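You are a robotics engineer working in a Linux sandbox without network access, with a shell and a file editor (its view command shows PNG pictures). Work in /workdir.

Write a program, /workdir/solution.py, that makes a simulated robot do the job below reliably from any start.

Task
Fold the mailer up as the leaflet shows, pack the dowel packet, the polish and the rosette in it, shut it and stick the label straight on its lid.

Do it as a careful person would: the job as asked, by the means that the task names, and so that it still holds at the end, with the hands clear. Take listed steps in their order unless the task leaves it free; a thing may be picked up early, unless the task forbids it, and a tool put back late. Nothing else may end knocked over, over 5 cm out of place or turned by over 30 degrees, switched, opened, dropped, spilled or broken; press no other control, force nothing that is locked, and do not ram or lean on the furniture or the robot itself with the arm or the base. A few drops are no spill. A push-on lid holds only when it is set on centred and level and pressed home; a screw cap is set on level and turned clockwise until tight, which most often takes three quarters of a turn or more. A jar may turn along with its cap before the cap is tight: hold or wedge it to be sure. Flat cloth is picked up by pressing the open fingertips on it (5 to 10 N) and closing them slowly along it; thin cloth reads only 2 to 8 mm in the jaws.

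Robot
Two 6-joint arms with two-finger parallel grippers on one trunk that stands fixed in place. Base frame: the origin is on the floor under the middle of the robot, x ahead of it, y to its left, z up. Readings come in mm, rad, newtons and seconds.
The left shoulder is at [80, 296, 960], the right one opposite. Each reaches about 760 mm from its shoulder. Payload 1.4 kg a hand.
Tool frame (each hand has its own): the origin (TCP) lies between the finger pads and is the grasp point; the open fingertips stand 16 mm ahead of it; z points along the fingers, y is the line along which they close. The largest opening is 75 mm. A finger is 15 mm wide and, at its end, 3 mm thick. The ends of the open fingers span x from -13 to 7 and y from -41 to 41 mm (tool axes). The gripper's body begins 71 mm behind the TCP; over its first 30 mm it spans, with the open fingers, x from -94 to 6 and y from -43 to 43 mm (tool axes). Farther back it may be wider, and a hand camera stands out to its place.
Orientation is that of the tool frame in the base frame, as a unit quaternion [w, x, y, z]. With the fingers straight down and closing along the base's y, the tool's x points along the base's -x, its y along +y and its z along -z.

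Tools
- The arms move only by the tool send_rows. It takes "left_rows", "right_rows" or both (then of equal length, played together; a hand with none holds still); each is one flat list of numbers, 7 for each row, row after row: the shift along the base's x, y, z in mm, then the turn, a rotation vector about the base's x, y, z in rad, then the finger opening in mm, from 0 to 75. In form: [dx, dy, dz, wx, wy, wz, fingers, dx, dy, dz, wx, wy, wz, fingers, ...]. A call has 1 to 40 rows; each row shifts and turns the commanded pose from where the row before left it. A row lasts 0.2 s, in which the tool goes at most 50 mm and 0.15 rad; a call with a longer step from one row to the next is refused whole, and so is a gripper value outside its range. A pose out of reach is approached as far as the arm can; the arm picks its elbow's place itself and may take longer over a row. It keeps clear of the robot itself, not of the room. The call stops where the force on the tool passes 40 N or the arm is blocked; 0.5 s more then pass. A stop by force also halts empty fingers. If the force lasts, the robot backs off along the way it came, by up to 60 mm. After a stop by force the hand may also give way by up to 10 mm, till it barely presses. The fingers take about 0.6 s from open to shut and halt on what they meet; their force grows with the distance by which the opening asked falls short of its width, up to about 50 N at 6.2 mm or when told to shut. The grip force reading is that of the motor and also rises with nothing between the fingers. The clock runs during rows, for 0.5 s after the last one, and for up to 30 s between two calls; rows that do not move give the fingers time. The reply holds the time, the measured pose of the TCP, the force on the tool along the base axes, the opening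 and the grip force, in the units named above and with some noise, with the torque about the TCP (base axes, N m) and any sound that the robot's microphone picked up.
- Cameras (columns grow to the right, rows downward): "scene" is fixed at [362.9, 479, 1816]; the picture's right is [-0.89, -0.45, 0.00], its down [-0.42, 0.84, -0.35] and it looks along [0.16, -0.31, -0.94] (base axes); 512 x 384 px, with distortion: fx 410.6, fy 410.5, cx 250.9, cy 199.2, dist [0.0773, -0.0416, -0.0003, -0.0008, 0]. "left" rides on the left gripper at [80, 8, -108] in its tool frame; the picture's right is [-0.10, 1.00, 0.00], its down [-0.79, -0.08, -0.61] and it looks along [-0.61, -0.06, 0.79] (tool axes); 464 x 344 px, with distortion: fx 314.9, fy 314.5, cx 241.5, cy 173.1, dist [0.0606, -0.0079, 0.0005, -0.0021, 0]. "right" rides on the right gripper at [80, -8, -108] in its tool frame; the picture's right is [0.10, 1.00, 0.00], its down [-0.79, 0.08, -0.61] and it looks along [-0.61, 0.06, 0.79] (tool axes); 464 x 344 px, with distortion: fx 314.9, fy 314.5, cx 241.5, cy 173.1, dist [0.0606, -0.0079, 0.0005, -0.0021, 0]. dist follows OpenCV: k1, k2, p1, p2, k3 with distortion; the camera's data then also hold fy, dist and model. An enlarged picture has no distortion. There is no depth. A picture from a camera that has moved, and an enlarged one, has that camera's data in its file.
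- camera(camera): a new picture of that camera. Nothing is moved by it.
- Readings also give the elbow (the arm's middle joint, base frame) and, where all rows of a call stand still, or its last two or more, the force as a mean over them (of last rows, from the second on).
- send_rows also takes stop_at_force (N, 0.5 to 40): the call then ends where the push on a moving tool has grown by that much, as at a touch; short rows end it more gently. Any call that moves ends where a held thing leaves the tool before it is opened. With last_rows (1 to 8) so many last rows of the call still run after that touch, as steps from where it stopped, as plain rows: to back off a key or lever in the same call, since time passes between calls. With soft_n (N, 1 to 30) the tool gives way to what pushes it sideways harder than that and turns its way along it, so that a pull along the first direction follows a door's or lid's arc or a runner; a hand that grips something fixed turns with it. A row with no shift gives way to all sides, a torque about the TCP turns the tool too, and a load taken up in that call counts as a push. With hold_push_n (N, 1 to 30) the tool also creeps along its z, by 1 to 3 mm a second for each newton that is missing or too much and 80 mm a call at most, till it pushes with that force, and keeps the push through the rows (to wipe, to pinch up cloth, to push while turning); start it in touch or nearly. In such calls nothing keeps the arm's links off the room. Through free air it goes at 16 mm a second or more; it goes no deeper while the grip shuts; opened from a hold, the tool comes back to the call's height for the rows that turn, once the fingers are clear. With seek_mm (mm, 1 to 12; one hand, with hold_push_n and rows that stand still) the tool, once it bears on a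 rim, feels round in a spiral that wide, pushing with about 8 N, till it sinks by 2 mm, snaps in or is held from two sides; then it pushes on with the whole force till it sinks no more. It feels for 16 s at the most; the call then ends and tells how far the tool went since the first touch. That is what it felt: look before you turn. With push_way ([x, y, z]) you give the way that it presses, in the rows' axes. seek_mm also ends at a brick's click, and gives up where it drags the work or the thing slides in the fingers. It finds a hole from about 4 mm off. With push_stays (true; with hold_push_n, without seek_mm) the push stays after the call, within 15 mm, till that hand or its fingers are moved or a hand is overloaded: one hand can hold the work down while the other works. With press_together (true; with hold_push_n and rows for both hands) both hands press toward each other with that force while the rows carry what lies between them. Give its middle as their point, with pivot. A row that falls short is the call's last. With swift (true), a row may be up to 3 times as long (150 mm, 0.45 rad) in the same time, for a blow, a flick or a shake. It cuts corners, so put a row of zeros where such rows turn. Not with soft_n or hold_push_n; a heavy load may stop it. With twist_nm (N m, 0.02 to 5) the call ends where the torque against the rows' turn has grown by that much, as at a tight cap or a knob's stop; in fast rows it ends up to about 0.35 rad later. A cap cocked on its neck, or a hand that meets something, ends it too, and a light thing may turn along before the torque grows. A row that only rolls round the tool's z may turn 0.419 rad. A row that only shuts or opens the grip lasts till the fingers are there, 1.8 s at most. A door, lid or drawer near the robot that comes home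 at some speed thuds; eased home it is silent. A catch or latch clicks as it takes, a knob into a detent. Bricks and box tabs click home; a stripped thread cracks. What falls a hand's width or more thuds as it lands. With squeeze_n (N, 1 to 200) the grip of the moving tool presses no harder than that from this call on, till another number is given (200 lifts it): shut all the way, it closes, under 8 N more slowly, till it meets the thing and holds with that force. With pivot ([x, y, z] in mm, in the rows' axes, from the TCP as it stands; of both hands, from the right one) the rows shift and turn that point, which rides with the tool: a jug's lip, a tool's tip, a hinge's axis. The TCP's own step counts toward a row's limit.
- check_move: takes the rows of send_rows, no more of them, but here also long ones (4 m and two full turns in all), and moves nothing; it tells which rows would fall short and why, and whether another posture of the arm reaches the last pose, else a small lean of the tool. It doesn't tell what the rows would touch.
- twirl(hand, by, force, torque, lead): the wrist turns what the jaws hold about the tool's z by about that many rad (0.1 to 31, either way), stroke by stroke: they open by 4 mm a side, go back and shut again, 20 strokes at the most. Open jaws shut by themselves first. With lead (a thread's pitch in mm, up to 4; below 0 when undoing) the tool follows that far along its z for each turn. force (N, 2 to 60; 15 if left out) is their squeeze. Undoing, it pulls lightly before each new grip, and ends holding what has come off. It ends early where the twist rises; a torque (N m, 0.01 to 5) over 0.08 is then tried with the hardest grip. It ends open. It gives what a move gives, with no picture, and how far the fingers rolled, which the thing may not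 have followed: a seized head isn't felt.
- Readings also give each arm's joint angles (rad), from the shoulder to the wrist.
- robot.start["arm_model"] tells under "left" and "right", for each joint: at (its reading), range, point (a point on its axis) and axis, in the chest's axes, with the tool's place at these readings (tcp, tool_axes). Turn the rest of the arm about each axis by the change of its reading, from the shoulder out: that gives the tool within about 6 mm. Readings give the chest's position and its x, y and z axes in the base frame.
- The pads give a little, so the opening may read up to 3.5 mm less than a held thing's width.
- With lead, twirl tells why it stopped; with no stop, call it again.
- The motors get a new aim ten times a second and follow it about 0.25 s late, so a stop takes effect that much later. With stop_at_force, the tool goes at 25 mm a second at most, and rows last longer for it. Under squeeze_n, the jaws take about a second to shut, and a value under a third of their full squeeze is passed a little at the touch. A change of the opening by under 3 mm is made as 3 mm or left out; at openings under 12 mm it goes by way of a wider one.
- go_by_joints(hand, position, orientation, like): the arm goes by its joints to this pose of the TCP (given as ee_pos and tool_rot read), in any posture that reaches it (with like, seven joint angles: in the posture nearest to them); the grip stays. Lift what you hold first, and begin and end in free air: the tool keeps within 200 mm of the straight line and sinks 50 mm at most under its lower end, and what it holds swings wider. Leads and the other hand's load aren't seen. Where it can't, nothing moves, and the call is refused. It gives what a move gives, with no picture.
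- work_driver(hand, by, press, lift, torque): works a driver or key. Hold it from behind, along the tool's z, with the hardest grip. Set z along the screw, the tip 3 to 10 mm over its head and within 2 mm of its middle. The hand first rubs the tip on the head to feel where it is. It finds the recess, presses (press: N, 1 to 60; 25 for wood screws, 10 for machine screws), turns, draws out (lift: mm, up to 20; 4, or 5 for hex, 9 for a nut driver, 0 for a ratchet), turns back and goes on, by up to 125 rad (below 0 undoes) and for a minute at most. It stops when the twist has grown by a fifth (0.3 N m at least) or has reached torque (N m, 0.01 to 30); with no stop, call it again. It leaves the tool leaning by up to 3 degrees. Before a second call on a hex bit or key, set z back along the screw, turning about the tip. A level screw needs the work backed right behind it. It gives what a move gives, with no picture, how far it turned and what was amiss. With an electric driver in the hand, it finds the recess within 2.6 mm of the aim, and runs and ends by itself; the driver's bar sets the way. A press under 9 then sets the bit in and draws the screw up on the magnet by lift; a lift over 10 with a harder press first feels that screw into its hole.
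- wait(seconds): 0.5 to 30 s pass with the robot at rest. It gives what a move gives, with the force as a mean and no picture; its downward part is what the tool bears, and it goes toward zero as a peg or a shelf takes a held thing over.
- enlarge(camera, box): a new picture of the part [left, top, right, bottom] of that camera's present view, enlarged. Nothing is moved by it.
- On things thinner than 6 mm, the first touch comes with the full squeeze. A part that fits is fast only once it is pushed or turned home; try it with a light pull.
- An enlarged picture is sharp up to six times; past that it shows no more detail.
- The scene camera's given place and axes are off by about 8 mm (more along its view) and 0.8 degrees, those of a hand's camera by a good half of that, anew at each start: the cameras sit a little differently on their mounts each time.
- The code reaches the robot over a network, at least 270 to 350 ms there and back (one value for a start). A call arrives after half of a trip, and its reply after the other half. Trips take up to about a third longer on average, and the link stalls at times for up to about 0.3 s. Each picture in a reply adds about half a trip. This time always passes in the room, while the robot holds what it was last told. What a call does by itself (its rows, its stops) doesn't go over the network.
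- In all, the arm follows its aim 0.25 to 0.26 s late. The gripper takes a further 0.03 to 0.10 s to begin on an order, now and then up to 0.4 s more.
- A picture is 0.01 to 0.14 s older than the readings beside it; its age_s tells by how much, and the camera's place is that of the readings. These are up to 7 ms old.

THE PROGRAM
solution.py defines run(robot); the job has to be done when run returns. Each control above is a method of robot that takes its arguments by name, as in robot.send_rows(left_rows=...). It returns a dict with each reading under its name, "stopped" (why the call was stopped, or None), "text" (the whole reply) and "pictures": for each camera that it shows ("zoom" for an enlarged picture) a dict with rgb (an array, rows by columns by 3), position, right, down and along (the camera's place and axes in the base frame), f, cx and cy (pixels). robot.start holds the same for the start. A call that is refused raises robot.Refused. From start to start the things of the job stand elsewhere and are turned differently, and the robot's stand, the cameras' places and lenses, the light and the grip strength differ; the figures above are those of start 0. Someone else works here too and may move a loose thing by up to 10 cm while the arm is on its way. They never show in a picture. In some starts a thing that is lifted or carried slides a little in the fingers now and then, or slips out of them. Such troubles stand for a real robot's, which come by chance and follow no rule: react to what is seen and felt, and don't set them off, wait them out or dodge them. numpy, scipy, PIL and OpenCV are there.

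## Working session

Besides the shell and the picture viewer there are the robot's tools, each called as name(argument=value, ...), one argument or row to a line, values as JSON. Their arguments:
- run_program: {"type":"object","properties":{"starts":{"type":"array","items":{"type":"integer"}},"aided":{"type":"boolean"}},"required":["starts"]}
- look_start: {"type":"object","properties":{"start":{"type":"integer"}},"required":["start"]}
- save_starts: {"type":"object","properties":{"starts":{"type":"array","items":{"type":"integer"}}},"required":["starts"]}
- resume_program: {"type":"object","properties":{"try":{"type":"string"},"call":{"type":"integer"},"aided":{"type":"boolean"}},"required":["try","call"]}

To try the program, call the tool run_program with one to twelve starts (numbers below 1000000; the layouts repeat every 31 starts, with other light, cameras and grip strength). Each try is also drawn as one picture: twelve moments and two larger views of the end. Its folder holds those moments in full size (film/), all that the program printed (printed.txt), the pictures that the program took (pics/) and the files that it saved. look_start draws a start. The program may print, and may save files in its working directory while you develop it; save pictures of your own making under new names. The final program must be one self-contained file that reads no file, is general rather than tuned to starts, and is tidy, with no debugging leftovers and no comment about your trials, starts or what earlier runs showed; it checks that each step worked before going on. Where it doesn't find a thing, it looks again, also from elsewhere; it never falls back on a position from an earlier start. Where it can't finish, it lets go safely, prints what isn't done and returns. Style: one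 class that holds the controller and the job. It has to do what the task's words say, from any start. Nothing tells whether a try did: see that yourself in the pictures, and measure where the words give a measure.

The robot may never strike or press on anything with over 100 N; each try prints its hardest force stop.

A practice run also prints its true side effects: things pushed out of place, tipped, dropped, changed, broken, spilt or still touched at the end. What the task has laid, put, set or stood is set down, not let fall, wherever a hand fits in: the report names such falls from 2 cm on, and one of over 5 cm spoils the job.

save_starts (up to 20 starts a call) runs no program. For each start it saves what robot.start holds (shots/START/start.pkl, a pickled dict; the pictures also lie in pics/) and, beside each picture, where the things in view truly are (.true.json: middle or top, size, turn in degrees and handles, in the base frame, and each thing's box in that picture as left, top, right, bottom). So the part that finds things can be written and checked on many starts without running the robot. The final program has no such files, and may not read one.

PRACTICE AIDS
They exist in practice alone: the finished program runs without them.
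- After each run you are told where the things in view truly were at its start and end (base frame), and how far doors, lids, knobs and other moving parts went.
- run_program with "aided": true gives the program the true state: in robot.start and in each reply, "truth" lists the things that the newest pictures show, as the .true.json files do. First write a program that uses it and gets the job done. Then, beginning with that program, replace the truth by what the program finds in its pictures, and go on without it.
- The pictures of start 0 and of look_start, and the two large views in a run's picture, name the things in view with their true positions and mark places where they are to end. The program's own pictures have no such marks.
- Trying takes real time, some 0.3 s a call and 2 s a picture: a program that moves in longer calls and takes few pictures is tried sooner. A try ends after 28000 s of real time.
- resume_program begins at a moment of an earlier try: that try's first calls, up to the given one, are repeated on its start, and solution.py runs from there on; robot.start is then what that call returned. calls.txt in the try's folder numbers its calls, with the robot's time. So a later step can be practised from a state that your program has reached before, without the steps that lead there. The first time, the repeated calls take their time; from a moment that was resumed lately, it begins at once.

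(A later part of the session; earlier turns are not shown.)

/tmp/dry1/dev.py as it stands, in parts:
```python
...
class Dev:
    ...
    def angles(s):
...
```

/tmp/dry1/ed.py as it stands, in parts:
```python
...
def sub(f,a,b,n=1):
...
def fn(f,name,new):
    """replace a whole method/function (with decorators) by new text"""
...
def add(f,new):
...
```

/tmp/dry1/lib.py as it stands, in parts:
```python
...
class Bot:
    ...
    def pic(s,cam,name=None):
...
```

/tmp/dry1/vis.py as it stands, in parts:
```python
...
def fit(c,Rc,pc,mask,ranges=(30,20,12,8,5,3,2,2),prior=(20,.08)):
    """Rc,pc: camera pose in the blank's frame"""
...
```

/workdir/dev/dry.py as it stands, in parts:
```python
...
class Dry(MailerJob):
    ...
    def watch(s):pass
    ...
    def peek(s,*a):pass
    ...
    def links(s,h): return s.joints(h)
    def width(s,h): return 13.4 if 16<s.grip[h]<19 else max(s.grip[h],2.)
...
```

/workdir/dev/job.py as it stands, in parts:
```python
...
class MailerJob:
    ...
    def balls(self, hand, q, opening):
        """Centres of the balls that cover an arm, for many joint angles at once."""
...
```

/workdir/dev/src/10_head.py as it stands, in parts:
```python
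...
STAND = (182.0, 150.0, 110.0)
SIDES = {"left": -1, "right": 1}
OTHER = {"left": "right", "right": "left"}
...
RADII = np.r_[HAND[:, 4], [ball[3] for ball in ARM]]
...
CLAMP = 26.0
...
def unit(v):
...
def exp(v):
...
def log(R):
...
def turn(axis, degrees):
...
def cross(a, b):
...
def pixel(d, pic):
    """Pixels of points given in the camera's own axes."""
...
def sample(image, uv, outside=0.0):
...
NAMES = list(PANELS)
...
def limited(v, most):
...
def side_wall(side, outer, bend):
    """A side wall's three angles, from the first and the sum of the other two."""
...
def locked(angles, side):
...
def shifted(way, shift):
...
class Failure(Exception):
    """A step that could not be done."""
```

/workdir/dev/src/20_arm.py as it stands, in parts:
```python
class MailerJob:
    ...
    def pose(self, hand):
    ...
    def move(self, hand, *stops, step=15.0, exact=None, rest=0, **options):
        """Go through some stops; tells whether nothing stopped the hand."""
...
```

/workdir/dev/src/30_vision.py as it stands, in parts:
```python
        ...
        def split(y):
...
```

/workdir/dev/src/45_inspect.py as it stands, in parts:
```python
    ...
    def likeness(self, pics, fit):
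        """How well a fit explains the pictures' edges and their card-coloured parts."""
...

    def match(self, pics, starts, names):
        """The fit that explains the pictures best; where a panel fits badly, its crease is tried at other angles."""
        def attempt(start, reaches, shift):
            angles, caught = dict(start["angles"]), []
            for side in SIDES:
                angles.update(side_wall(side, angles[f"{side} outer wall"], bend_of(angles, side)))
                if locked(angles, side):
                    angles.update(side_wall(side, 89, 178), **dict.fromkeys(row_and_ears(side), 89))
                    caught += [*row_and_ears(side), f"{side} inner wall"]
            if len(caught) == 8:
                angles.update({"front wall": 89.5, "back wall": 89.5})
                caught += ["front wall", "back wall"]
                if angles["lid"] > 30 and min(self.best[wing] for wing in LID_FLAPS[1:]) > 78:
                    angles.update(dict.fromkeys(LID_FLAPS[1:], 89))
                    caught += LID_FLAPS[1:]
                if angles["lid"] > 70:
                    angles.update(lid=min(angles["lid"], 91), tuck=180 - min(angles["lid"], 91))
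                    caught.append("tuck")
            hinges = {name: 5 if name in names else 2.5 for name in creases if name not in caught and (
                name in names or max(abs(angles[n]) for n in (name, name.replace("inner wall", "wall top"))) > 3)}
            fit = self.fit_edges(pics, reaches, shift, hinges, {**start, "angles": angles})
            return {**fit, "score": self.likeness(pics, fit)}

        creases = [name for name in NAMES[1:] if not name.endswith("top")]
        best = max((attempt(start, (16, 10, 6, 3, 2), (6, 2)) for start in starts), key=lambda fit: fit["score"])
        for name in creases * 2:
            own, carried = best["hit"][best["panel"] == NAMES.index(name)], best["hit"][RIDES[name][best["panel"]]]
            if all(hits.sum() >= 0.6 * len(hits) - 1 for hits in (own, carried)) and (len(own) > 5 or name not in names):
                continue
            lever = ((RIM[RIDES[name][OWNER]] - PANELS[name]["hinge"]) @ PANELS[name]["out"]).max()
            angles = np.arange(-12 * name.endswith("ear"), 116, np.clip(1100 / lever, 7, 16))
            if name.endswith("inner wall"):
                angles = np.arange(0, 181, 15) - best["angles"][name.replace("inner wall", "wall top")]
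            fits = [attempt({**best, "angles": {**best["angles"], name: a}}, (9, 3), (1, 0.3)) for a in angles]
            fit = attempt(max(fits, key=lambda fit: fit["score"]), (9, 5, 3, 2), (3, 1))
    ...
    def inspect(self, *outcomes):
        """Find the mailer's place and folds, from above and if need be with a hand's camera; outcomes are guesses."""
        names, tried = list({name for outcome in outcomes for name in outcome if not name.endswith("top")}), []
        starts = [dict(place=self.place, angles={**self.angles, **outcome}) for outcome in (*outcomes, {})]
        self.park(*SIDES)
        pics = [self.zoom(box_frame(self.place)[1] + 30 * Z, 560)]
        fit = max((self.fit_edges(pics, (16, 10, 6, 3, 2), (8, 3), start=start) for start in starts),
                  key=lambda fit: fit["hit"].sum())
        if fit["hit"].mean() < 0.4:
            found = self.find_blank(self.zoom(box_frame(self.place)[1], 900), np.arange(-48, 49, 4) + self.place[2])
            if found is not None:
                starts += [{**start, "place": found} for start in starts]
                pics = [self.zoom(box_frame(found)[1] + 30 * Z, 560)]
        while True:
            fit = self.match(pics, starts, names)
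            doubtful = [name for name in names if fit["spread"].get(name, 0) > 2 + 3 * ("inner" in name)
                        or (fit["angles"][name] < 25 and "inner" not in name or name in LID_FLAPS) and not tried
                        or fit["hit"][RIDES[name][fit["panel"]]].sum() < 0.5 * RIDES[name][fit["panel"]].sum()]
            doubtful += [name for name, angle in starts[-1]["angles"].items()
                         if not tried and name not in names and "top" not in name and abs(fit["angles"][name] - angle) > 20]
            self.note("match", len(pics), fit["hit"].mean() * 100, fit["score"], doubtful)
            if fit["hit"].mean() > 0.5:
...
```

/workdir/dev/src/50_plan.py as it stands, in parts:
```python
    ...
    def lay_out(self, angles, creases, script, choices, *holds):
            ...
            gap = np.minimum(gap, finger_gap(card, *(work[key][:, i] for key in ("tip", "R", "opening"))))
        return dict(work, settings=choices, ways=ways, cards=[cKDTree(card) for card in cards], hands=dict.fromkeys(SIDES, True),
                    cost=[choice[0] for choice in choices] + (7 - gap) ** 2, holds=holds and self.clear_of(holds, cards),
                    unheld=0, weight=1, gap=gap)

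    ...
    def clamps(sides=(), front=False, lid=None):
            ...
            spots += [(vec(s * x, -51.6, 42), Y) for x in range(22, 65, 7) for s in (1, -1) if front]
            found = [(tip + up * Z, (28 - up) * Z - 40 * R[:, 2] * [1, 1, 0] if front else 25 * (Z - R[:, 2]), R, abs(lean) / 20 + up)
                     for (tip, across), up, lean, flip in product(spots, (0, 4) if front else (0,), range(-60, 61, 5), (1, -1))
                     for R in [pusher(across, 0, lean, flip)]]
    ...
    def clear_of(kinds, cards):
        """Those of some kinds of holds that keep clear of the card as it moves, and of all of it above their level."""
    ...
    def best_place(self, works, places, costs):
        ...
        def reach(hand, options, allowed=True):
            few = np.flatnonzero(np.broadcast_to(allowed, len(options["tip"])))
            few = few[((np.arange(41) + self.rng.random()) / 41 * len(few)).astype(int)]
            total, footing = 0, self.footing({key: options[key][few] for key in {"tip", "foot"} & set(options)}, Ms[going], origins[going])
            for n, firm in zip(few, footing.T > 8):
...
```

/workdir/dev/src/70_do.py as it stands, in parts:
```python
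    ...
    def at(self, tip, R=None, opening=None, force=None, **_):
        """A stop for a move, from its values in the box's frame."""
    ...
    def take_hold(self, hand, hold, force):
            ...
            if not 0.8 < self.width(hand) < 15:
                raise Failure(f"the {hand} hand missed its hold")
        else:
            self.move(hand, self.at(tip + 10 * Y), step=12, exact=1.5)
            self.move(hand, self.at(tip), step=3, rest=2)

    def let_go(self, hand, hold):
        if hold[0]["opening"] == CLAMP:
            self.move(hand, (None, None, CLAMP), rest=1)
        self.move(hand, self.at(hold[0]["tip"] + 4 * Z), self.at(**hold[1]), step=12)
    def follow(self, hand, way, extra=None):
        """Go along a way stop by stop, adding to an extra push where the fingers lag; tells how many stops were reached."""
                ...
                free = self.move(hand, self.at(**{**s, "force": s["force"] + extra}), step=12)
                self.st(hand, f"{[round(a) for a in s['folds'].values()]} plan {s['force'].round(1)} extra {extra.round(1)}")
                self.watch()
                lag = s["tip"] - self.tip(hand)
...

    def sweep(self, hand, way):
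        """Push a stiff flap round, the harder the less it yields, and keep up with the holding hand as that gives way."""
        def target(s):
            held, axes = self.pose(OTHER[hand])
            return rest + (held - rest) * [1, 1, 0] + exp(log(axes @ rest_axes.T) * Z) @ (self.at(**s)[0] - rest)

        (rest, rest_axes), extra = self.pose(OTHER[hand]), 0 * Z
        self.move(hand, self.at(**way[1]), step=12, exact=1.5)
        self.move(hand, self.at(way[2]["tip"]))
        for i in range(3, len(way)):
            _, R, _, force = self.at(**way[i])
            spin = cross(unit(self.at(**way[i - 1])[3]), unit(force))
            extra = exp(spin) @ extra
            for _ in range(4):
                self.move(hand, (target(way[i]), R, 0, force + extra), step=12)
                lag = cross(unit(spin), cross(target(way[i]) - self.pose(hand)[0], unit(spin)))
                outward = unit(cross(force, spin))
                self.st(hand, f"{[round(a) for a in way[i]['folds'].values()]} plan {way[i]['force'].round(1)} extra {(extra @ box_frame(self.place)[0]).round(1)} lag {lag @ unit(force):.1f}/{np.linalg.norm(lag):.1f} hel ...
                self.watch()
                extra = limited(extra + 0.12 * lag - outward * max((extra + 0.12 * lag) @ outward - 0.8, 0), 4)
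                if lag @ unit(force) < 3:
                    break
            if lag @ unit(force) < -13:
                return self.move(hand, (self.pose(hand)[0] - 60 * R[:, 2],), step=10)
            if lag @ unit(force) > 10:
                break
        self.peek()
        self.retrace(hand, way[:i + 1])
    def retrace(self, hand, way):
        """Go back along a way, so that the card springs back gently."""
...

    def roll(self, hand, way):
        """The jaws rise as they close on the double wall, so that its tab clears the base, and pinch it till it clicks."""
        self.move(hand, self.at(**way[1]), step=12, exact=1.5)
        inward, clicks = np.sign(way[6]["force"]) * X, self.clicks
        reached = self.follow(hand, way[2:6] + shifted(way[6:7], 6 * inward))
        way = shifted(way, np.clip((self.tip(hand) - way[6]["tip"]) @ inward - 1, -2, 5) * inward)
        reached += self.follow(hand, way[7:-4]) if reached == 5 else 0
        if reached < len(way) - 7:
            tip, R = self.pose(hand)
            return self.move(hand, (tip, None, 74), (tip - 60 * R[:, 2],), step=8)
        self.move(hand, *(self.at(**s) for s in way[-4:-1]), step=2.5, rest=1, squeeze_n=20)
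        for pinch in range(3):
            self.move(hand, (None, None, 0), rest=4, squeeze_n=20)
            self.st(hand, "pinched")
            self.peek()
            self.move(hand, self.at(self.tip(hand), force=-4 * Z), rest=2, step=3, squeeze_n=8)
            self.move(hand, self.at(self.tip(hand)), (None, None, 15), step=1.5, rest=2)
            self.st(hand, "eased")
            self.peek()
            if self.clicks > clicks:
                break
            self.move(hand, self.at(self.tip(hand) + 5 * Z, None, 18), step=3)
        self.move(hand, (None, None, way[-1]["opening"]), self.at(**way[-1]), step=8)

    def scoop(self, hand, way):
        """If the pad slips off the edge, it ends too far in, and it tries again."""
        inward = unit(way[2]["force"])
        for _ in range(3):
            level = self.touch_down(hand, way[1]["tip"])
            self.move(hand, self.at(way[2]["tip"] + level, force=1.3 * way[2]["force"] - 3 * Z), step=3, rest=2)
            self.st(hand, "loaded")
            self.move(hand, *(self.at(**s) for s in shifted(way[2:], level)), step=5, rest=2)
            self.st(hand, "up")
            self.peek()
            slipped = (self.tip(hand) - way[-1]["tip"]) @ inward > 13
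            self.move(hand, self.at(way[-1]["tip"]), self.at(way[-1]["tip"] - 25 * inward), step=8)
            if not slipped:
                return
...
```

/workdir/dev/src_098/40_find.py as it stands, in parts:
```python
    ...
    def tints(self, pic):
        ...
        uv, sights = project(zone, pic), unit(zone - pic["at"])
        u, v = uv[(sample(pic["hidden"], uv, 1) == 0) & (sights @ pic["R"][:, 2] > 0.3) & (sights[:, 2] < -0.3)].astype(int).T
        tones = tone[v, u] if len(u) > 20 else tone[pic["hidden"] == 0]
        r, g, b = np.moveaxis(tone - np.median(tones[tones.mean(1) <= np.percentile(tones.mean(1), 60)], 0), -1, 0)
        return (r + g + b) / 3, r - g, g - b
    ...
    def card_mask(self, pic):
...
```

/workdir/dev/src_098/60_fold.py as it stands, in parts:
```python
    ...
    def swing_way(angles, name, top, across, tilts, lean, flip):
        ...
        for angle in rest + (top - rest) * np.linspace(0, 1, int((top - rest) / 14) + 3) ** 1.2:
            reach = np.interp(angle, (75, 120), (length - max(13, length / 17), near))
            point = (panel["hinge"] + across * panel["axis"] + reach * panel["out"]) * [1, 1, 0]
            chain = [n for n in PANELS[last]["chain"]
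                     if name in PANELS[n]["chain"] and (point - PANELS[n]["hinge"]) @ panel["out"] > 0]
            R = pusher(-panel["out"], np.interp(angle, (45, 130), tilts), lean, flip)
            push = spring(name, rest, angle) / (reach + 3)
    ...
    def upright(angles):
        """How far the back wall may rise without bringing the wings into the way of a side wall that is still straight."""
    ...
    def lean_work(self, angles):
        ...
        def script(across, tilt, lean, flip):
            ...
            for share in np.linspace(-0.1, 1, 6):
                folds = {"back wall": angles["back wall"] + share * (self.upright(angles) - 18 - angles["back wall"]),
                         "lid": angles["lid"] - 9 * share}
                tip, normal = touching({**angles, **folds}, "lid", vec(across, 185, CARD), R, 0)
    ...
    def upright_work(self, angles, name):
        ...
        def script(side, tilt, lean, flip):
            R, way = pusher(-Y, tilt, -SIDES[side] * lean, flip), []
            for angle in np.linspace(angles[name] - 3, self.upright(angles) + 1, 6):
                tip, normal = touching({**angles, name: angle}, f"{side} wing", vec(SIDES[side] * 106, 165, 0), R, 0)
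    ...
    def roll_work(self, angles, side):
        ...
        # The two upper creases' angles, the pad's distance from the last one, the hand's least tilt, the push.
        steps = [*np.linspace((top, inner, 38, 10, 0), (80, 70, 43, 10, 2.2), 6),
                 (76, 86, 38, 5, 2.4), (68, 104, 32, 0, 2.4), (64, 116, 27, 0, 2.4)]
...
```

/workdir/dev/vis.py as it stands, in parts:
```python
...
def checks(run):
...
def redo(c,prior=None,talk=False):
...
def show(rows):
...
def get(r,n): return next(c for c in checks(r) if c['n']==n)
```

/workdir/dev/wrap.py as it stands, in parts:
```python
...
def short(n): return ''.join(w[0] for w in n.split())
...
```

View /workdir/pics/a.png

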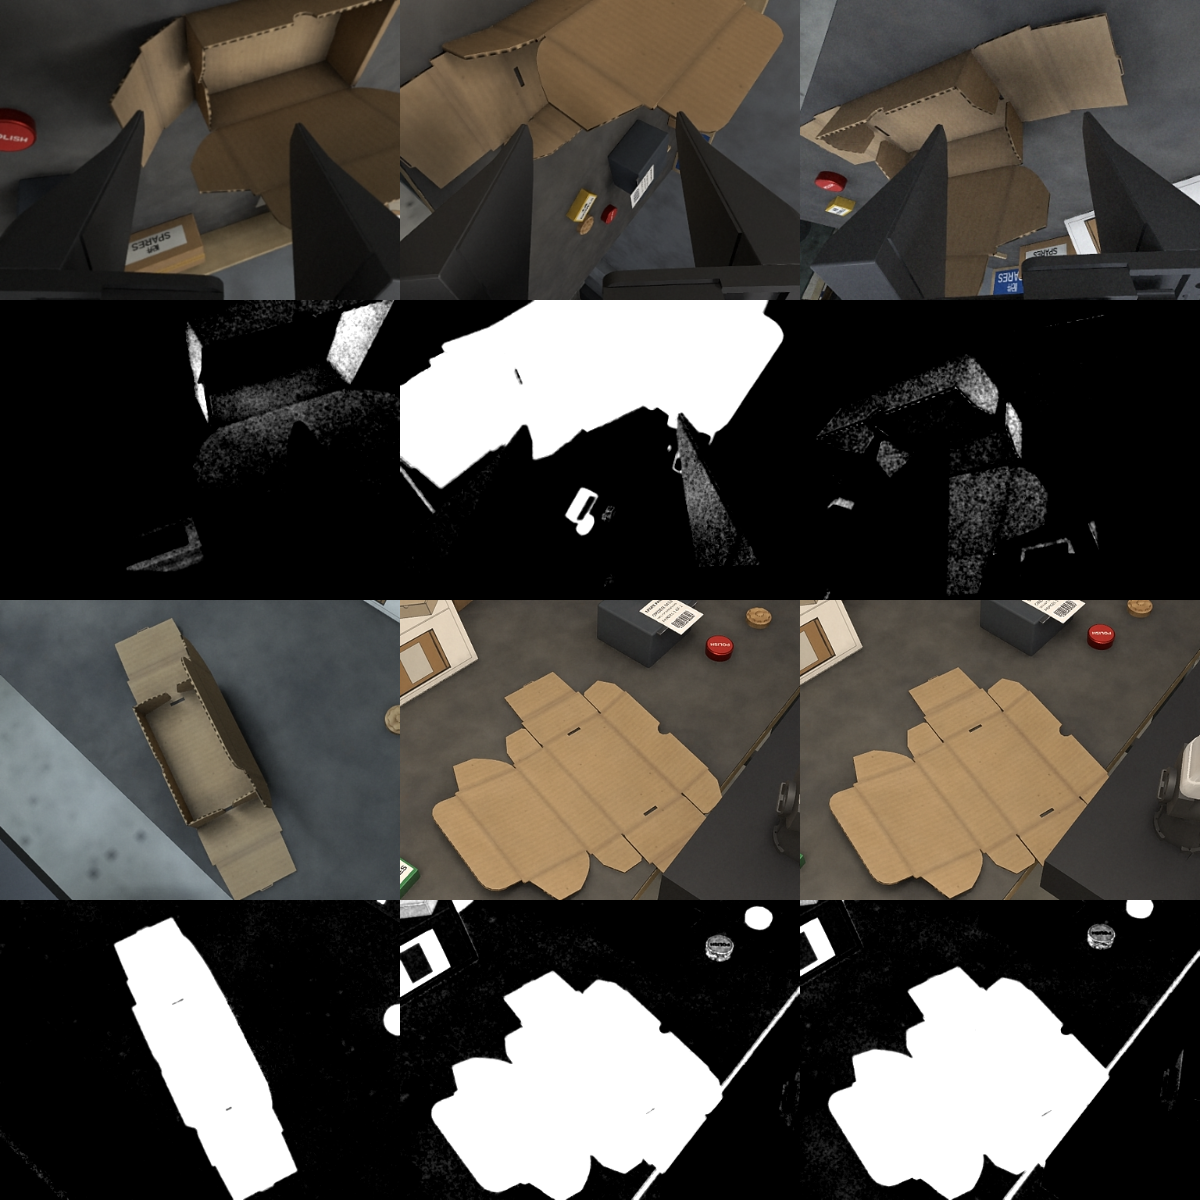

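```bash
cd /workdir/dev; sed -n '/def robot_mask/,/def look(/p' src/30_vision.py; sed -n '/def find_blank/,/def find_table/p' src/40_find.py; grep -n "tints" src/*.py; cat ed.py
```

```text
    def robot_mask(self, pic):
        mask, own = np.zeros(pic["rgb"].shape[:2], np.uint8), pic["hand"]
        if own:
            fix, (place, axes) = self.fix[own], self.mount[own]
            profile = [(-8, 3, 17), (-28, 7, -11), (-53, 19, -41), (-92, 27, -58), (-92, 27, -65)]
            for s, pair in product((1, -1), zip(profile, profile[1:])):
                corners = [(x, s * (self.width(own) / 2 + y), z) for back, thick, z in pair
                           for x in (6, back) for y in (0, thick)]
                uv = pixel((corners - place - fix[12:15]) @ axes @ exp(fix[15:18]), pic)
                cv2.fillConvexPoly(mask, cv2.convexHull(uv.astype(np.int32)), 1)
            mask[int(pic["cy"] + 0.37 * pic["f"]):] = 1
            mask = cv2.dilate(mask, disc(7 if own in self.apex else 15))
        for hand in SIDES.keys() - {own}:
            d = (self.balls(hand, self.links(hand), self.width(hand)) - pic["at"]) @ pic["R"]
            for point, radius in zip(d, RADII + 6):
                if point[2] > 0.5 * np.linalg.norm(point):
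                    size = pic["f"] * radius * np.linalg.norm(point) / point[2] ** 2
                    cv2.circle(mask, tuple(int(v) for v in pixel(point, pic)), int(size), 1, -1)
        return mask

    def outline(self, pic, eye, R, frames):
        """The card's edges in view: panels, points, pixels, ways along and out in the picture, and their kinds."""
        axes, shifts = (np.array(part)[OWNER] for part in zip(*frames.values()))
        P, N = np.einsum("nij,nj->ni", axes, RIM) + shifts, np.einsum("nij,nj->ni", axes, OUTWARD)
        sight = unit(eye - P)
        face = axes[..., 2] * np.sign(dot(sight, axes[..., 2]))[:, None]
        depth, cut_face = (P - eye) @ R[:, 2], CUT * np.maximum(dot(sight, N), 0)
        fluted = (np.abs(OUTWARD[:, 1]) > 0.75) & (CARD * cut_face * pic["f"] > 1.5 * depth)
        P = P + CARD / 2 * face * np.where(fluted, 0, np.where(cut_face > 0, -1, 1))[:, None]
        uv = pixel((P - eye) @ R, pic)
        k = np.flatnonzero((depth > 30) & (sample(pic["hidden"], uv, 1) == 0) & (CUT | (dot(sight, face) > 0.12)))
        first, far = cast(eye, P[k] - 0.5 * N[k] - eye, frames)
        k = k[(first == OWNER[k]) | ((far - 1) * depth[k] > -2)]
        d, uv, face, N = (P[k] - eye) @ R, uv[k], face[k], N[k]
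        along = pixel(d + cross(N, face) @ R, pic) - uv
        out = unit(along[:, ::-1] * [1, -1] + 1e-9)
        beyond = np.where((dot(sight[k], face) > 0.2)[:, None], N, -face)
        out *= np.sign(dot(pixel(d + beyond @ R, pic) - uv, out))[:, None]
        behind, far = cast(eye, rays(uv + out * 1.3 * pic["f"] / d[:, 2:], {**pic, "R": R}), frames)
        gap = far - np.linalg.norm(d, axis=1)
        slant = np.abs(dot(face, np.array([axes[:, 2] for axes, _ in frames.values()])[behind]))
        kind = np.where(fluted[k], FLUTES, np.where(behind < 0, BARE, SHADE))
        seen = (kind != SHADE) | (behind != OWNER[k]) & ((gap > 10) | CUT[k] & (gap > -4) & (slant < 0.9))
        return dict(panel=OWNER[k][seen], point=P[k][seen], uv=uv[seen], along=along[seen], out=out[seen], kind=kind[seen])

    @staticmethod
    def evidence(pic, edges, reach):
        """How clearly the picture shows each edge at offsets across its expected place; 1 is just enough."""
        offsets = np.arange(-reach - 1, reach + 1.01, 0.5)
        across = edges["uv"][:, None] + offsets[:, None] * edges["out"][:, None]
        bare, shade, flutes = (edges["kind"] == kind for kind in (BARE, SHADE, FLUTES))
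        found = np.zeros((len(across), len(offsets) - 4))
        warmth, light = sample(pic["warmth"], across[bare], np.nan), sample(pic["light"], across[shade], np.nan)
        found[bare], found[shade] = (warmth[:, :-4] - warmth[:, 4:]) / 10, np.abs(light[:, :-4] - light[:, 4:]) / 6
        along = np.arange(-4.5, 4.6, 1.5)[:, None, None, None] * edges["along"][flutes, None]
        light = sample(pic["light"], across[flutes] + along, np.nan)
        ripple = np.nan_to_num(np.sqrt(np.mean(np.diff(light, 2, axis=0) ** 2, 0)))
        found[flutes] = uniform_filter1d(ripple, 5, axis=1)[:, 2:-2] / 6
        return offsets[2:-2], np.nan_to_num(found) * (sample(pic["hidden"], across[:, 2:-2], 1) == 0)

    def fit_edges(self, pics, reaches, shift=(0, 0), hinges=None, start=None):
        """Fit the mailer's place, some folds and the cameras' poses to pictures, each within its spread."""
        hinges, start = hinges or {}, start or dict(place=self.place, angles=self.angles)
        n = 3 + len(hinges)
        spread = np.r_[shift[0], shift[0], shift[1], list(hinges.values()),
                       np.repeat([pic["doubt"] for pic in pics], 3)] + 1e-6
        x = np.zeros(len(spread))
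        x[n:n + len(start.get("mounts", ()))] = start.get("mounts", ())

        def state():
            M, origin = box_frame(start["place"] + x[:3])
            folds = {name: start["angles"][name] + a for name, a in zip(hinges, x[3:])}
            return start["place"] + x[:3], {**start["angles"], **folds}, [
                ((pic["at"] + pic["R"] @ own[:3] - origin) @ M, M.T @ pic["R"] @ exp(own[3:]))
                for pic, own in zip(pics, x[n:].reshape(-1, 6))]

        for reach in reaches:
            (place, angles, cameras), rows = state(), []
            frames = panel_frames(angles)
            for i, (pic, (eye, R)) in enumerate(zip(pics, cameras)):
                edges = self.outline(pic, eye, R, frames)
                offsets, clear = self.evidence(pic, edges, reach)
                j = np.argmax(np.minimum(clear, 3 + clear / 4) * np.exp(-0.5 * (offsets / reach) ** 2), 1)
                j = j.clip(1, len(offsets) - 2)
                a, b, c = (clear[np.arange(len(j)), j + step] for step in (-1, 0, 1))
                offset = offsets[j] + 0.5 * np.clip(0.5 * (a - c) / np.minimum(a - 2 * b + c, -1e-3), -1, 1)
                P, d = edges["point"], (edges["point"] - eye) @ R
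                moves = [*(box_frame(place)[0][:2] @ R), np.radians(cross(Z, P)) @ R]
                for name in hinges:
                    axes, t = frames[name]
                    swing = cross(axes @ PANELS[name]["axis"], P - axes @ PANELS[name]["hinge"] - t)
                    moves.append(np.radians(swing) @ R * RIDES[name][edges["panel"], None])
                moves += [-axis for axis in (X, Y, Z)] + [-cross(axis, d) for axis in (X, Y, Z)]
                J = np.zeros((len(P), len(x)))
                J[:, np.r_[:n, n + 6 * i:n + 6 * i + 6]] = np.stack(
                    [dot(pixel(d + 1e-5 * move, pic) - edges["uv"], edges["out"]) / 1e-5 for move in moves], 1)
                weight = (b > 1) * np.where(edges["kind"] == SHADE, 0.08, 0.25)
                rows.append((J, offset, weight, np.maximum(1.2, 0.8 * pic["f"] / d[:, 2]), edges["panel"], b))
            J, offset, weight, leeway, panel, clear = (np.concatenate(part) for part in zip(*rows))
            change = np.zeros(len(x))
            for _ in range(6):
                w = weight / (1 + ((offset - J @ change) / max(0.5, reach / 5)) ** 2) / max(0.5, reach / 3) ** 2
                H = J.T @ (J * w[:, None])
                change = np.linalg.solve(H + np.diag(spread ** -2), J.T @ (w * offset) - x * spread ** -2)
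            x += change
        place, angles, cameras = state()
        return dict(place=place, angles=angles, cameras=cameras, mounts=x[n:], H=H, panel=panel,
                    spread=dict(zip(hinges, np.sqrt(np.diag(np.linalg.inv(H + np.diag(spread ** -2))))[3:])),
                    hit=np.clip(clear - 0.5, 0, 1) * (np.abs(offset - J @ change) < leeway))

    # ---------------------------------------------------------------- calibration

    def sight(self, pic):
        """Add a picture of the flat blank to the calibration's data."""
        fit = self.fit_edges([{**pic, "doubt": (20, 0.08)}], (30, 20, 12, 8, 5, 3, 2, 2))
        if fit["hit"].sum() < max(50, (0.7 if pic["hand"] else 0.4) * len(fit["hit"])):
            return False
        slack, (eye, R) = np.repeat((0.5, 0.002) if pic["hand"] else (0.1, 1e-4), 3), fit["cameras"][0]
        spread = np.linalg.inv(fit["H"][3:, 3:] + np.diag(np.repeat((1e-3, 10.0), 3))) + np.diag(slack ** 2)
        self.sightings.append(dict(hand=pic["hand"], q=pic["q"], eye=eye, R=R,
                                   weight=np.linalg.cholesky(np.linalg.inv(spread)).T))
        return True

    def find_apexes(self, hand, pics):
        """The two fingertips' pixels, from pictures in which card lies behind them."""
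        image = np.max([pic["warmth"] for pic in pics], 0)
        place, axes = self.mount[hand]
        found = []
        for s in (1, -1):
            point = vec(4, s * (self.width(hand) / 2 + 1.3), 16)
            u, v = pixel((point - place) @ axes, self.lens[hand]).astype(int)
            patch = cv2.resize(image[v - 30:v + 40, u - 30:u + 30], None, fx=4, fy=4, interpolation=cv2.INTER_CUBIC)
            dark = (patch < np.percentile(patch, [3, 60]).mean()).astype(np.uint8)
            _, labels, stats, _ = cv2.connectedComponentsWithStats(dark)
            ys, xs = np.nonzero(labels == 1 + np.argmax(stats[1:, cv2.CC_STAT_AREA]))
            top = ys < ys.min() + 10
            if ys.min() == 0 or np.ptp(xs[top]) > 50:
                return
            found.append((point, vec(u - 30 + (xs[top].mean() + 0.5) / 4 - 0.5, v - 30 + ys.min() / 4 - 0.5)))
        self.apex[hand] = found

    def calibrate(self):
        """Fit both arms' errors, the cameras' mounts and the blank's place to all sightings."""
        n = len(ARM_ERRORS)
        scale = np.r_[ARM_ERRORS, ARM_ERRORS, [9.0] * 3, [0.012] * 3, 100, 100, 30]
        usual = np.r_[ARM_USUAL, ARM_USUAL, np.zeros(6), self.place]

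        def split(y):
            x = usual + y * scale
            return {"left": x[:n], "right": x[n:2 * n]}, x[2 * n:-3], x[-3:]

        def misfit(y):
            fixes, scene_fix, place = split(y)
            (M, origin), out = box_frame(place), [y]
            for s in self.sightings:
                at, R = self.camera_pose(s["hand"], s["q"], fixes[s["hand"]]) if s["hand"] else self.scene_pose(scene_fix)
                e = s["weight"] @ np.r_[((at - origin) @ M - s["eye"]) @ s["R"], log(s["R"].T @ M.T @ R)]
                out.append(e / (1 + e @ e / 30) ** 0.25)
            for hand, found in self.apex.items():
                for point, uv in found:
                    d = (point - self.mount[hand][0] - fixes[hand][12:15]) @ self.mount[hand][1] @ exp(fixes[hand][15:18])
                    out.append((pixel(d, self.lens[hand]) - uv) / 0.4)
            return np.concatenate(out)

        start = (np.r_[self.fix["left"], self.fix["right"], self.scene_fix, self.place] - usual) / scale
        fit = least_squares(misfit, start, max_nfev=8, xtol=1e-3, ftol=1e-3)
        self.fix, self.scene_fix, self.place = split(fit.x)
        return fit.cost

    def views(self, hand, target, spread, distances, count=4000):
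        """Random postures whose camera looks at about a point: joint angles, camera places and axes."""
        place, axes = self.mount[hand]
        Rs = leaning(self.rng, 55, count)
        gaze = Rs @ axes @ unit(vec(0, -0.22, 1))
        eyes = target + self.rng.uniform(-spread, spread, (count, 3)) * [1, 1, 0]
        eyes -= gaze * self.rng.uniform(*distances, (count, 1))
        q, slack = self.solve(hand, eyes - Rs @ (place - TIP), Rs)
        k = np.flatnonzero((slack > 0.2) & (gaze[:, 2] < -0.5))
        k = k[self.gaps(self.balls(hand, q[k], self.grip[hand]), *self.surroundings(hand)).min(1) > 35]
        return q[k], eyes[k], Rs[k] @ axes

    def in_view(self, hand, points, eyes, Rs):
        """Which points fall into the part of the picture that is free of the fingers, for each of the views."""
        lens = self.lens[hand]
        d = (points - eyes[:, None]) @ Rs
        uv = pixel(d, lens)
        return (d[..., 2] > 60) & (uv > 10).all(-1) & (uv < (2 * lens["cx"] - 20, 1.1 * lens["cy"])).all(-1)

    def survey(self, hand, count=10):
        """Photograph the flat blank from varied postures of this hand, and calibrate."""
        M, origin = box_frame(self.place)
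        rim = np.concatenate([panel["rim"][::3] for panel in PANELS.values()]) @ M.T + origin
        for far in (400, 460, 520, 600):
            q, eyes, Rs = self.views(hand, origin + M @ BALANCE, 90, (far - 170, far), 12000)
            seen = self.in_view(hand, rim, eyes, Rs) & (np.linalg.norm(rim - eyes[:, None], axis=-1) < far + 80)
            shares = seen.mean(1) * (Rs[:, 2, 2] < -0.6)
            k = np.flatnonzero(shares > 0.3)[:8 * count]
            if len(k) >= 4 * count:
                break
        self.note("views", hand, far, len(k))
        if len(k) < count:
            raise Failure(f"the {hand} camera cannot see the blank")
        q, scale, chosen = q[k], vec(2, 2, 1, 1, 1, 0.6), [np.argmax(shares[k])]
        while len(chosen) < count:
            chosen.append(np.argmax(cdist(q * scale, q[chosen] * scale).min(1)))
        pics, good = [], 0
        while chosen:
            nearest = min(chosen, key=lambda i: np.abs(q[i] - self.aim[hand]).max()) if pics else chosen[0]
            chosen.remove(nearest)
            self.travel(hand, q[nearest], 75)
            pics.append(self.look(hand))
            good += self.sight(pics[-1])
            if len(pics) in (1, 3):
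                self.calibrate()
        self.find_apexes(hand, pics)
        cost = self.calibrate()
        self.note("survey", hand, good, cost, hand in self.apex)
        if good < count / 2:
            raise Failure(f"the {hand} camera does not make out the blank")
    def find_blank(self, pic, yaws=range(-180, 180, 4)):
        """The mailer's place, by its shape among all that is coloured like card."""
        _, red, yellow = self.tints(pic)
        card = np.clip(np.minimum(red / 0.08, yellow / 0.12), 0, 1) - 0.5
        view = sample(card * (pic["hidden"] == 0), project(GRID, pic)).astype(np.float32)
        points, best = card_points(self.angles) - BALANCE, (-1, None)
        sight = (MIDDLE if self.place is None else box_frame(self.place)[1]) - pic["at"]
        for yaw in yaws:
            shape, turned = np.zeros((161, 161), np.uint8), points @ turn(Z, yaw).T
            shape[tuple(np.round(80 + (turned - np.outer(turned[:, 2], sight / sight[2]))[:, :2] / CELL).astype(int).T)] = 1
            shape = cv2.morphologyEx(shape, cv2.MORPH_CLOSE, disc(2))
            kernel = 2.5 * shape - 1.5 * cv2.dilate(shape, disc(5))
            scores = cv2.filter2D(view, -1, kernel / np.abs(kernel).sum(), borderType=cv2.BORDER_CONSTANT)
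            if scores.max() > best[0]:
                middle = GRID.reshape(-1, 3)[scores.argmax()] - turn(Z, yaw) @ BALANCE
                best = scores.max(), vec(middle[0], middle[1], yaw)
        return best[1] if best[0] > 0.2 else None

    def card_mask(self, pic):
        M, origin = box_frame(self.place)
        mask = np.zeros(pic["hidden"].shape, np.uint8)
        for name, (R, t) in panel_frames(self.angles).items():
            points = (PANELS[name]["rim"] @ R.T + t) @ M.T + origin
            points = points[(points - pic["at"]) @ pic["R"][:, 2] > 30]
            if len(points) > 2:
                cv2.fillConvexPoly(mask, hull(project(points, pic)).astype(np.int32), 1)
        return cv2.dilate(mask, disc(int(8 * pic["f"] / np.linalg.norm(origin - pic["at"])) + 1))

    def find_table(self, pic):
src/40_find.py:4:    def tints(self, pic):
src/40_find.py:17:        _, red, yellow = self.tints(pic)
src/40_find.py:45:        light, red, yellow = self.tints(pic)
src/40_find.py:64:        light, red, yellow = self.tints(pic)
src/40_find.py:92:        light, red, yellow = self.tints(pic)
src/40_find.py:108:        light, red, yellow = self.tints(pic)
src/40_find.py:131:        light, red, yellow = self.tints(pic)
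src/45_inspect.py:10:                _, red, yellow = self.tints(pic)
import re
def sub(f,a,b,n=1):
    p='/workdir/dev/src/'+f if not f.startswith('/') else f;s=open(p).read()
    assert s.count(a)>=1,('missing',f,a[:60])
    assert n==0 or s.count(a)==n,('count',s.count(a),a[:60])
    open(p,'w').write(s.replace(a,b))
def fn(f,name,new):
    """replace a whole method/function (with decorators) by new text"""
    p='/workdir/dev/src/'+f;s=open(p).read()
    m=re.search(r'^( *)(@staticmethod\n *)?def '+name+r'\(',s,re.M);assert m,name
    ind=m.group(1);rest=s[m.end():]
    e=re.search(r'\n+(?='+(ind+r'(def |@|# -)' if ind else r'\S')+')',rest)
    end=m.end()+(e.start() if e else len(rest.rstrip('\n')))
    if not new.strip(): s=s[:m.start()].rstrip('\n')+s[end:]
    else: s=s[:m.start()]+new.strip('\n')+s[end:]
    open(p,'w').write(s)
def add(f,new):
    p='/workdir/dev/src/'+f;s=open(p).read() if __import__('os').path.exists(p) else ''
    open(p,'w').write(s.rstrip('\n')+('\n\n' if s else '\n')+new.strip('\n')+'\n')
```

```bash
cd /workdir/dev; cp -r src src_099; cat > /tmp/p1.py <<'E'
from ed import *
sub('40_find.py','''        u, v = uv[(sample(pic["hidden"], uv, 1) == 0) & (sights @ pic["R"][:, 2] > 0.3) & (sights[:, 2] < -0.3)].astype(int).T
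        tones = tone[v, u] if len(u) > 20 else tone[pic["hidden"] == 0]
''','''        covered = pic["hidden"] if self.place is None else pic["hidden"] | self.card_mask(pic)
        u, v = uv[(sample(covered, uv, 1) == 0) & (sights @ pic["R"][:, 2] > 0.3) & (sights[:, 2] < -0.3)].astype(int).T
        tones = tone[v, u] if len(u) > 20 else tone[covered == covered.min()]
''')
sub('30_vision.py','''        for hand in SIDES.keys() - {own}:
            d = (self.balls(hand, self.links(hand), self.width(hand)) - pic["at"]) @ pic["R"]
            for point, radius in zip(d, RADII + 6):
                if point[2] > 0.5 * np.linalg.norm(point):
                    size = pic["f"] * radius * np.linalg.norm(point) / point[2] ** 2
                    cv2.circle(mask, tuple(int(v) for v in pixel(point, pic)), int(size), 1, -1)
''','''        arms = [np.c_[self.balls(hand, self.links(hand), self.width(hand)), RADII + 6] for hand in SIDES.keys() - {own}]
        for ball in np.concatenate([PLATE, *arms]):
            point = (ball[:3] - pic["at"]) @ pic["R"]
            if point[2] > 0.5 * np.linalg.norm(point):
                size = pic["f"] * ball[3] * np.linalg.norm(point) / point[2] ** 2
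                cv2.circle(mask, tuple(int(v) for v in pixel(point, pic)), int(size), 1, -1)
''')
sub('10_head.py','''SIDES = {''','''# Balls that cover that plate, as the cameras see it.
PLATE = np.array([(x, y, 845, 32) for x in (120, 80, 40, 0) for y in range(-380, 381, 30)], float)
SIDES = {''')
sub('45_inspect.py','''            return {**fit, "score": self.likeness(pics, fit)}

        creases = [name for name in NAMES[1:] if not name.endswith("top")]
''','''            jumps = self.surprises(starts[-1]["angles"], fit["angles"], names)
            return {**fit, "score": self.likeness(pics, fit) - (3 if len(pics) == 1 else 15) * len(jumps)}

        creases = [name for name in NAMES[1:] if not name.endswith("top")]
''')
sub('45_inspect.py','''    def match(self''','''    @staticmethod
    def surprises(before, after, names):
        """The creases that have turned far although they are not among those worked on."""
        return [name for name in NAMES[1:] if name not in names and "top" not in name and abs(after[name] - before[name]) > 22]

    def match(self''')
sub('45_inspect.py','''            doubtful += [name for name, angle in starts[-1]["angles"].items()
                         if not tried and name not in names and "top" not in name and abs(fit["angles"][name] - angle) > 20]
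''','''            doubtful += [] if tried else self.surprises(starts[-1]["angles"], fit["angles"], names)
''')
sub('45_inspect.py','''if fit["hit"].mean() < 0.4:
            found''','''if fit["hit"].mean() < 0.6:
            found''')
E
python3 /tmp/p1.py; sh build.sh; cat > /tmp/x.py <<'E'
from vis import *
import vis
rows=[]
_l=loadpic
def lp(f):
    d=_l(f)
    for ball in PLATE:
        point=(ball[:3]-d['at'])@d['R']
        if point[2]>.5*np.linalg.norm(point): cv2.circle(d['hidden'],tuple(int(v) for v in pixel(point,d)),int(d['f']*ball[3]*np.linalg.norm(point)/point[2]**2),1,-1)
    return d
vis.loadpic=lp
if len(sys.argv)<2:
    for r,n in(('099_start41',180),('099_start41',207),('099_start60',104),('099_start62',100)):
        p=lp(get(r,n)['pics'][0]);im=p['rgb'][:,:,::-1].copy();im[p['hidden']>0,2]+=50;rows.append(cv2.resize(im,(360,270)))
    show([rows]);sys.exit()
for r in sys.argv[1:]:
    prior=None;out=[]
    for c in checks(r):
        t=time.process_time()
        try:s=redo(c,prior)
        except Failure: out.append(f"{c['n']} FAIL");continue
        prior=s.angles;a={short(k):v for k,v in s.angles.items()}
        bad=[f"{k}={a[k]:.0f}(true {c['true'].get(k,'?')} was {c['seen'].get(k,0)})" for k in a if abs(a[k]-c['true'].get(k,c['seen'].get(k,0)))>12]
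        if bad: out.append(f"{c['n']}{short(c['what'])}/{len(c['pics'])} "+' '.join(bad))
    print(r,'; '.join(out),flush=True)
E
./r.sh /tmp/x.py; cat r.sh; (./r.sh /tmp/x.py 099_start64 099_start54 099_start41 099_start36 095_start50 098_start45 > /tmp/v1.txt 2>&1 &) ; (./r.sh /tmp/x.py 099_start53 099_start51 099_start59 099_start57 099_start60 > /tmp/v2.txt 2>&1 &)
```

```text
#!/bin/sh
cd /workdir/dev; PYTHONPATH=$PYTHONPATH:/workdir/dev exec python3 "$@"
```

View /workdir/pics/a.png

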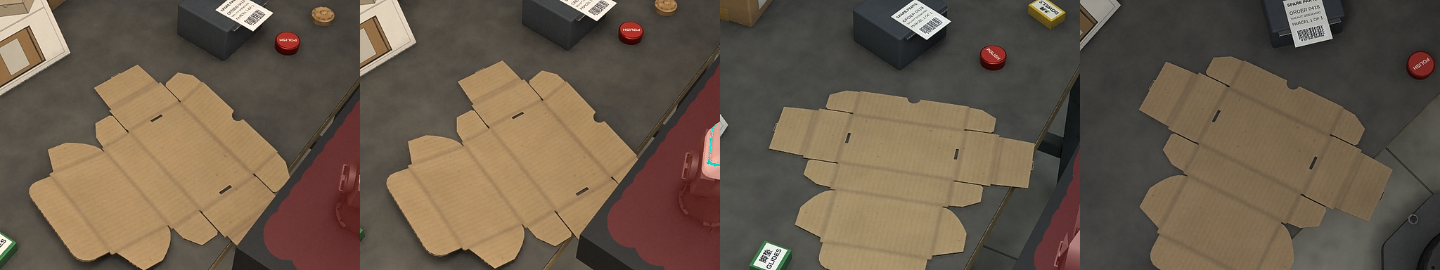

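```bash
cd /workdir/dev; cat > /tmp/p1.py <<'E'
from ed import *
sub('10_head.py','for x in (120, 80, 40, 0) for y in range(-380, 381, 30)','for x in (138, 100, 55, 10) for y in range(-400, 401, 25)')
# back wall: go deep early
sub('60_fold.py','''            reach = np.interp(angle, (75, 120), (length - max(13, length / 17), near))
''','''            reach = np.interp(angle, (75, 120), (length - max(13, length / 17), near))
            if name == "back wall":
                # The lid would yield first to a push near its end.
                reach = np.interp(angle + angles["lid"], (38, 60, 115), (length - 15, 132, near))
''')
sub('60_fold.py','''for angle in np.linspace(angles[name] - 3, self.upright(angles) + 1, 6)''','''for angle in np.linspace(angles[name] - 3, self.upright(angles) - 0.5, 6)''')
sub('60_fold.py','''(self.upright(angles) - 18 - angles["back wall"]),
                         "lid": angles["lid"] - 9 * share}''','''(self.upright(angles) - 5 - angles["back wall"]),
                         "lid": angles["lid"] - (2 + 4 * self.tries["lean the lid back"]) * share}''')
sub('60_fold.py','np.linspace((top, inner, 38, 10, 0), (80, 70, 43, 10, 2.2), 6)','np.linspace((top, inner, 36, 10, 0), (80, 70, 41, 10, 2.3), 6)')
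sub('50_plan.py','''R, abs(lean) / 20 + up)
                     for (tip, across), up, lean, flip in product(spots, (0, 4) if front else (0,)''','''R,
                      abs(lean) / 20 + (up if front else 5))
                     for (tip, across), up, lean, flip in product(spots, (0, 4) if front else (0,)''')
sub('50_plan.py','''        return dict(work, settings=choices, ways=ways, cards=[cKDTree(card) for card in cards], hands=dict.fromkeys(SIDES, True),
                    cost=[choice[0] for choice in choices] + (7 - gap) ** 2, holds=holds and self.clear_of(holds, cards),
                    unheld=0, weight=1, gap=gap)''','''        cost = [choice[0] for choice in choices] + (7 - gap) ** 2
        return dict(work, settings=choices, ways=ways, cards=[cKDTree(card) for card in cards], hands=dict.fromkeys(SIDES, True),
                    cost=cost - max(cost.min() - 5, 0), holds=holds and self.clear_of(holds, cards), unheld=0, weight=1, gap=gap)''')
sub('50_plan.py','''            few = few[((np.arange(41) + self.rng.random()) / 41 * len(few)).astype(int)]
''','''            few = few[((np.arange(41 * (len(few) > 0)) + self.rng.random()) / 41 * len(few)).astype(int)]
''')
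# keeping up with a clamping hand
sub('70_do.py','''                raise Failure(f"the {hand} hand missed its hold")
''','''                raise Failure(f"the {hand} hand missed its hold")
            self.clamped = hand, self.pose(hand), self.place
''')
sub('70_do.py','''    def let_go(self, hand, hold):
        if hold[0]["opening"] == CLAMP:
''','''    def keep_up(self):
        """A hand that clamps the mailer gives way to a push on it, and the mailer with it."""
        if self.clamped:
            hand, (rest, rest_axes), place = self.clamped
            held, axes = self.pose(hand)
            spin = np.degrees(log(axes @ rest_axes.T)[2])
            self.place = (held + turn(Z, spin) @ (place - rest)) * [1, 1, 0] + (place[2] + spin) * Z

    def let_go(self, hand, hold):
        self.keep_up()
        self.clamped = None
        if hold[0]["opening"] == CLAMP:
''')
sub('70_do.py','''                self.st(hand, f"{[round(a) for a in s['folds'].values()]} plan {s['force'].round(1)} extra {extra.round(1)}")
''','''                self.keep_up()
                self.st(hand, f"{[round(a) for a in s['folds'].values()]} plan {s['force'].round(1)} extra {extra.round(1)}" + (f" held {(self.place - self.clamped[2]).round()}" if self.clamped else ""))
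''')
fn('70_do.py','sweep','''
    def sweep(self, hand, way):
        """Push a stiff flap round, the harder the less it yields."""
        place, extra = self.place, 0 * Z
        self.move(hand, self.at(**way[1]), step=12, exact=1.5)
        self.move(hand, self.at(way[2]["tip"]))
        for i, s in enumerate(way[3:], 3):
            push = unit(s["force"])
            spin = cross(unit(way[i - 1]["force"]), push)
            extra, outward = exp(spin) @ extra, unit(cross(push, spin))
            for _ in range(4):
                self.move(hand, self.at(**{**s, "force": s["force"] + extra}), step=12)
                self.keep_up()
                lag = cross(unit(spin), cross(s["tip"] - self.tip(hand), unit(spin)))
                self.st(hand, f"{[round(a) for a in s['folds'].values()]} plan {s['force'].round(1)} extra {extra.round(1)} lag {lag @ push:.1f}/{np.linalg.norm(lag):.1f} held {(self.place - place).round()}")
                self.watch()
                extra = limited(extra + 0.12 * lag - outward * max((extra + 0.12 * lag) @ outward - 0.8, 0), 4)
                if lag @ push < 3:
                    break
            if lag @ push < -13:
                return self.move(hand, self.at(self.tip(hand) - 60 * s["R"][:, 2]), step=10)
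            if lag @ push > 10:
                break
        self.peek()
        self.place = place
        self.retrace(hand, way[:i + 1])
''')
fn('70_do.py','roll','''
    def roll(self, hand, way):
        """The jaws rise as they close on the double wall, so that its tab clears the base."""
        self.move(hand, self.at(**way[1]), step=12, exact=1.5)
        inward, clicks = np.sign(way[6]["force"]) * X, self.clicks
        reached = self.follow(hand, way[2:6] + shifted(way[6:7], 6 * inward))
        way = shifted(way, np.clip((self.tip(hand) - way[6]["tip"]) @ inward - 1, -2, 5) * inward)
        reached += self.follow(hand, way[7:-4]) if reached == 5 else 0
        if reached >= len(way) - 7:
            self.move(hand, *(self.at(**s) for s in way[-4:-1]), step=2.5, rest=1, squeeze_n=25)
            if self.latch(hand, way[-2]["tip"] - 5 * Z, clicks):
                self.latched.add("left" if inward[0] > 0 else "right")
        tip, R = self.pose(hand)
        self.move(hand, (tip, None, min(self.width(hand) * 1.6, 74)), (tip - 58 * R[:, 2],), step=8)

    def latch(self, hand, spot, clicks):
        """Pinch a double wall, rub it down with a light grip and ease off, till its tab clicks; tells whether it has."""
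        for squeeze in (30, 40, 200, 200, 200):
            self.move(hand, (None, None, 0), rest=4, squeeze_n=squeeze)
            self.keep_up()
            self.st(hand, "pinched")
            self.peek()
            tip, width = self.tip(hand), self.width(hand)
            if width > 27:
                break
            for press in (4, 8, 12) if width < 13 else ():
                self.move(hand, self.at(tip, force=-press * Z), rest=2, step=3, squeeze_n=8)
                self.st(hand, "rubbed down")
                if self.tip(hand)[2] < tip[2] - 5:
                    break
            self.move(hand, self.at(self.tip(hand)), (None, None, width + 6), step=1.5, rest=2)
            self.st(hand, "eased")
            if self.clicks > clicks:
                return width < 20
            self.move(hand, self.at(spot, None, width + 9), step=3)
        return False
''')
sub('45_inspect.py','''                if locked(angles, side):
                    angles.update(side_wall(side, 89, 178)''','''                if locked(angles, side) or side in self.latched:
                    angles.update(side_wall(side, 89, 178)''')
sub('45_inspect.py','''        for name in creases * 2:
''','''        for name in [name for name in creases if name.split()[0] not in self.latched or "wing" in name] * 2:
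''')
E
python3 /tmp/p1.py; grep -n "self.clicks\|self.packed" src/20_arm.py; cat /tmp/v1.txt /tmp/v2.txt
```

```text
14:        self.best, self.tries, self.clicks = dict(self.angles), Counter(), 0
16:        self.label, self.feeder, self.packed, self.carried = None, np.zeros((0, 3)), {}, {}
150:            self.clicks += "click" in reply["text"]
099_start64 220rtfw/2 rbe=-9(true ? was 4); 232~/1 bw=85(true ? was 43) l=19(true ? was 70) rbe=-9(true ? was 4); 261rtfw/2 rbe=-9(true ? was 4); 292titlfe/2 rbe=-9(true ? was 4)
099_start53 684r/1 rfe=91(true ? was 53); 696r/1 rfe=91(true ? was 53); 740rtrow/2 l=18(true 2 was 12); 760ctrow/1 bw=78(true ? was 91) l=16(true ? was 0)
```

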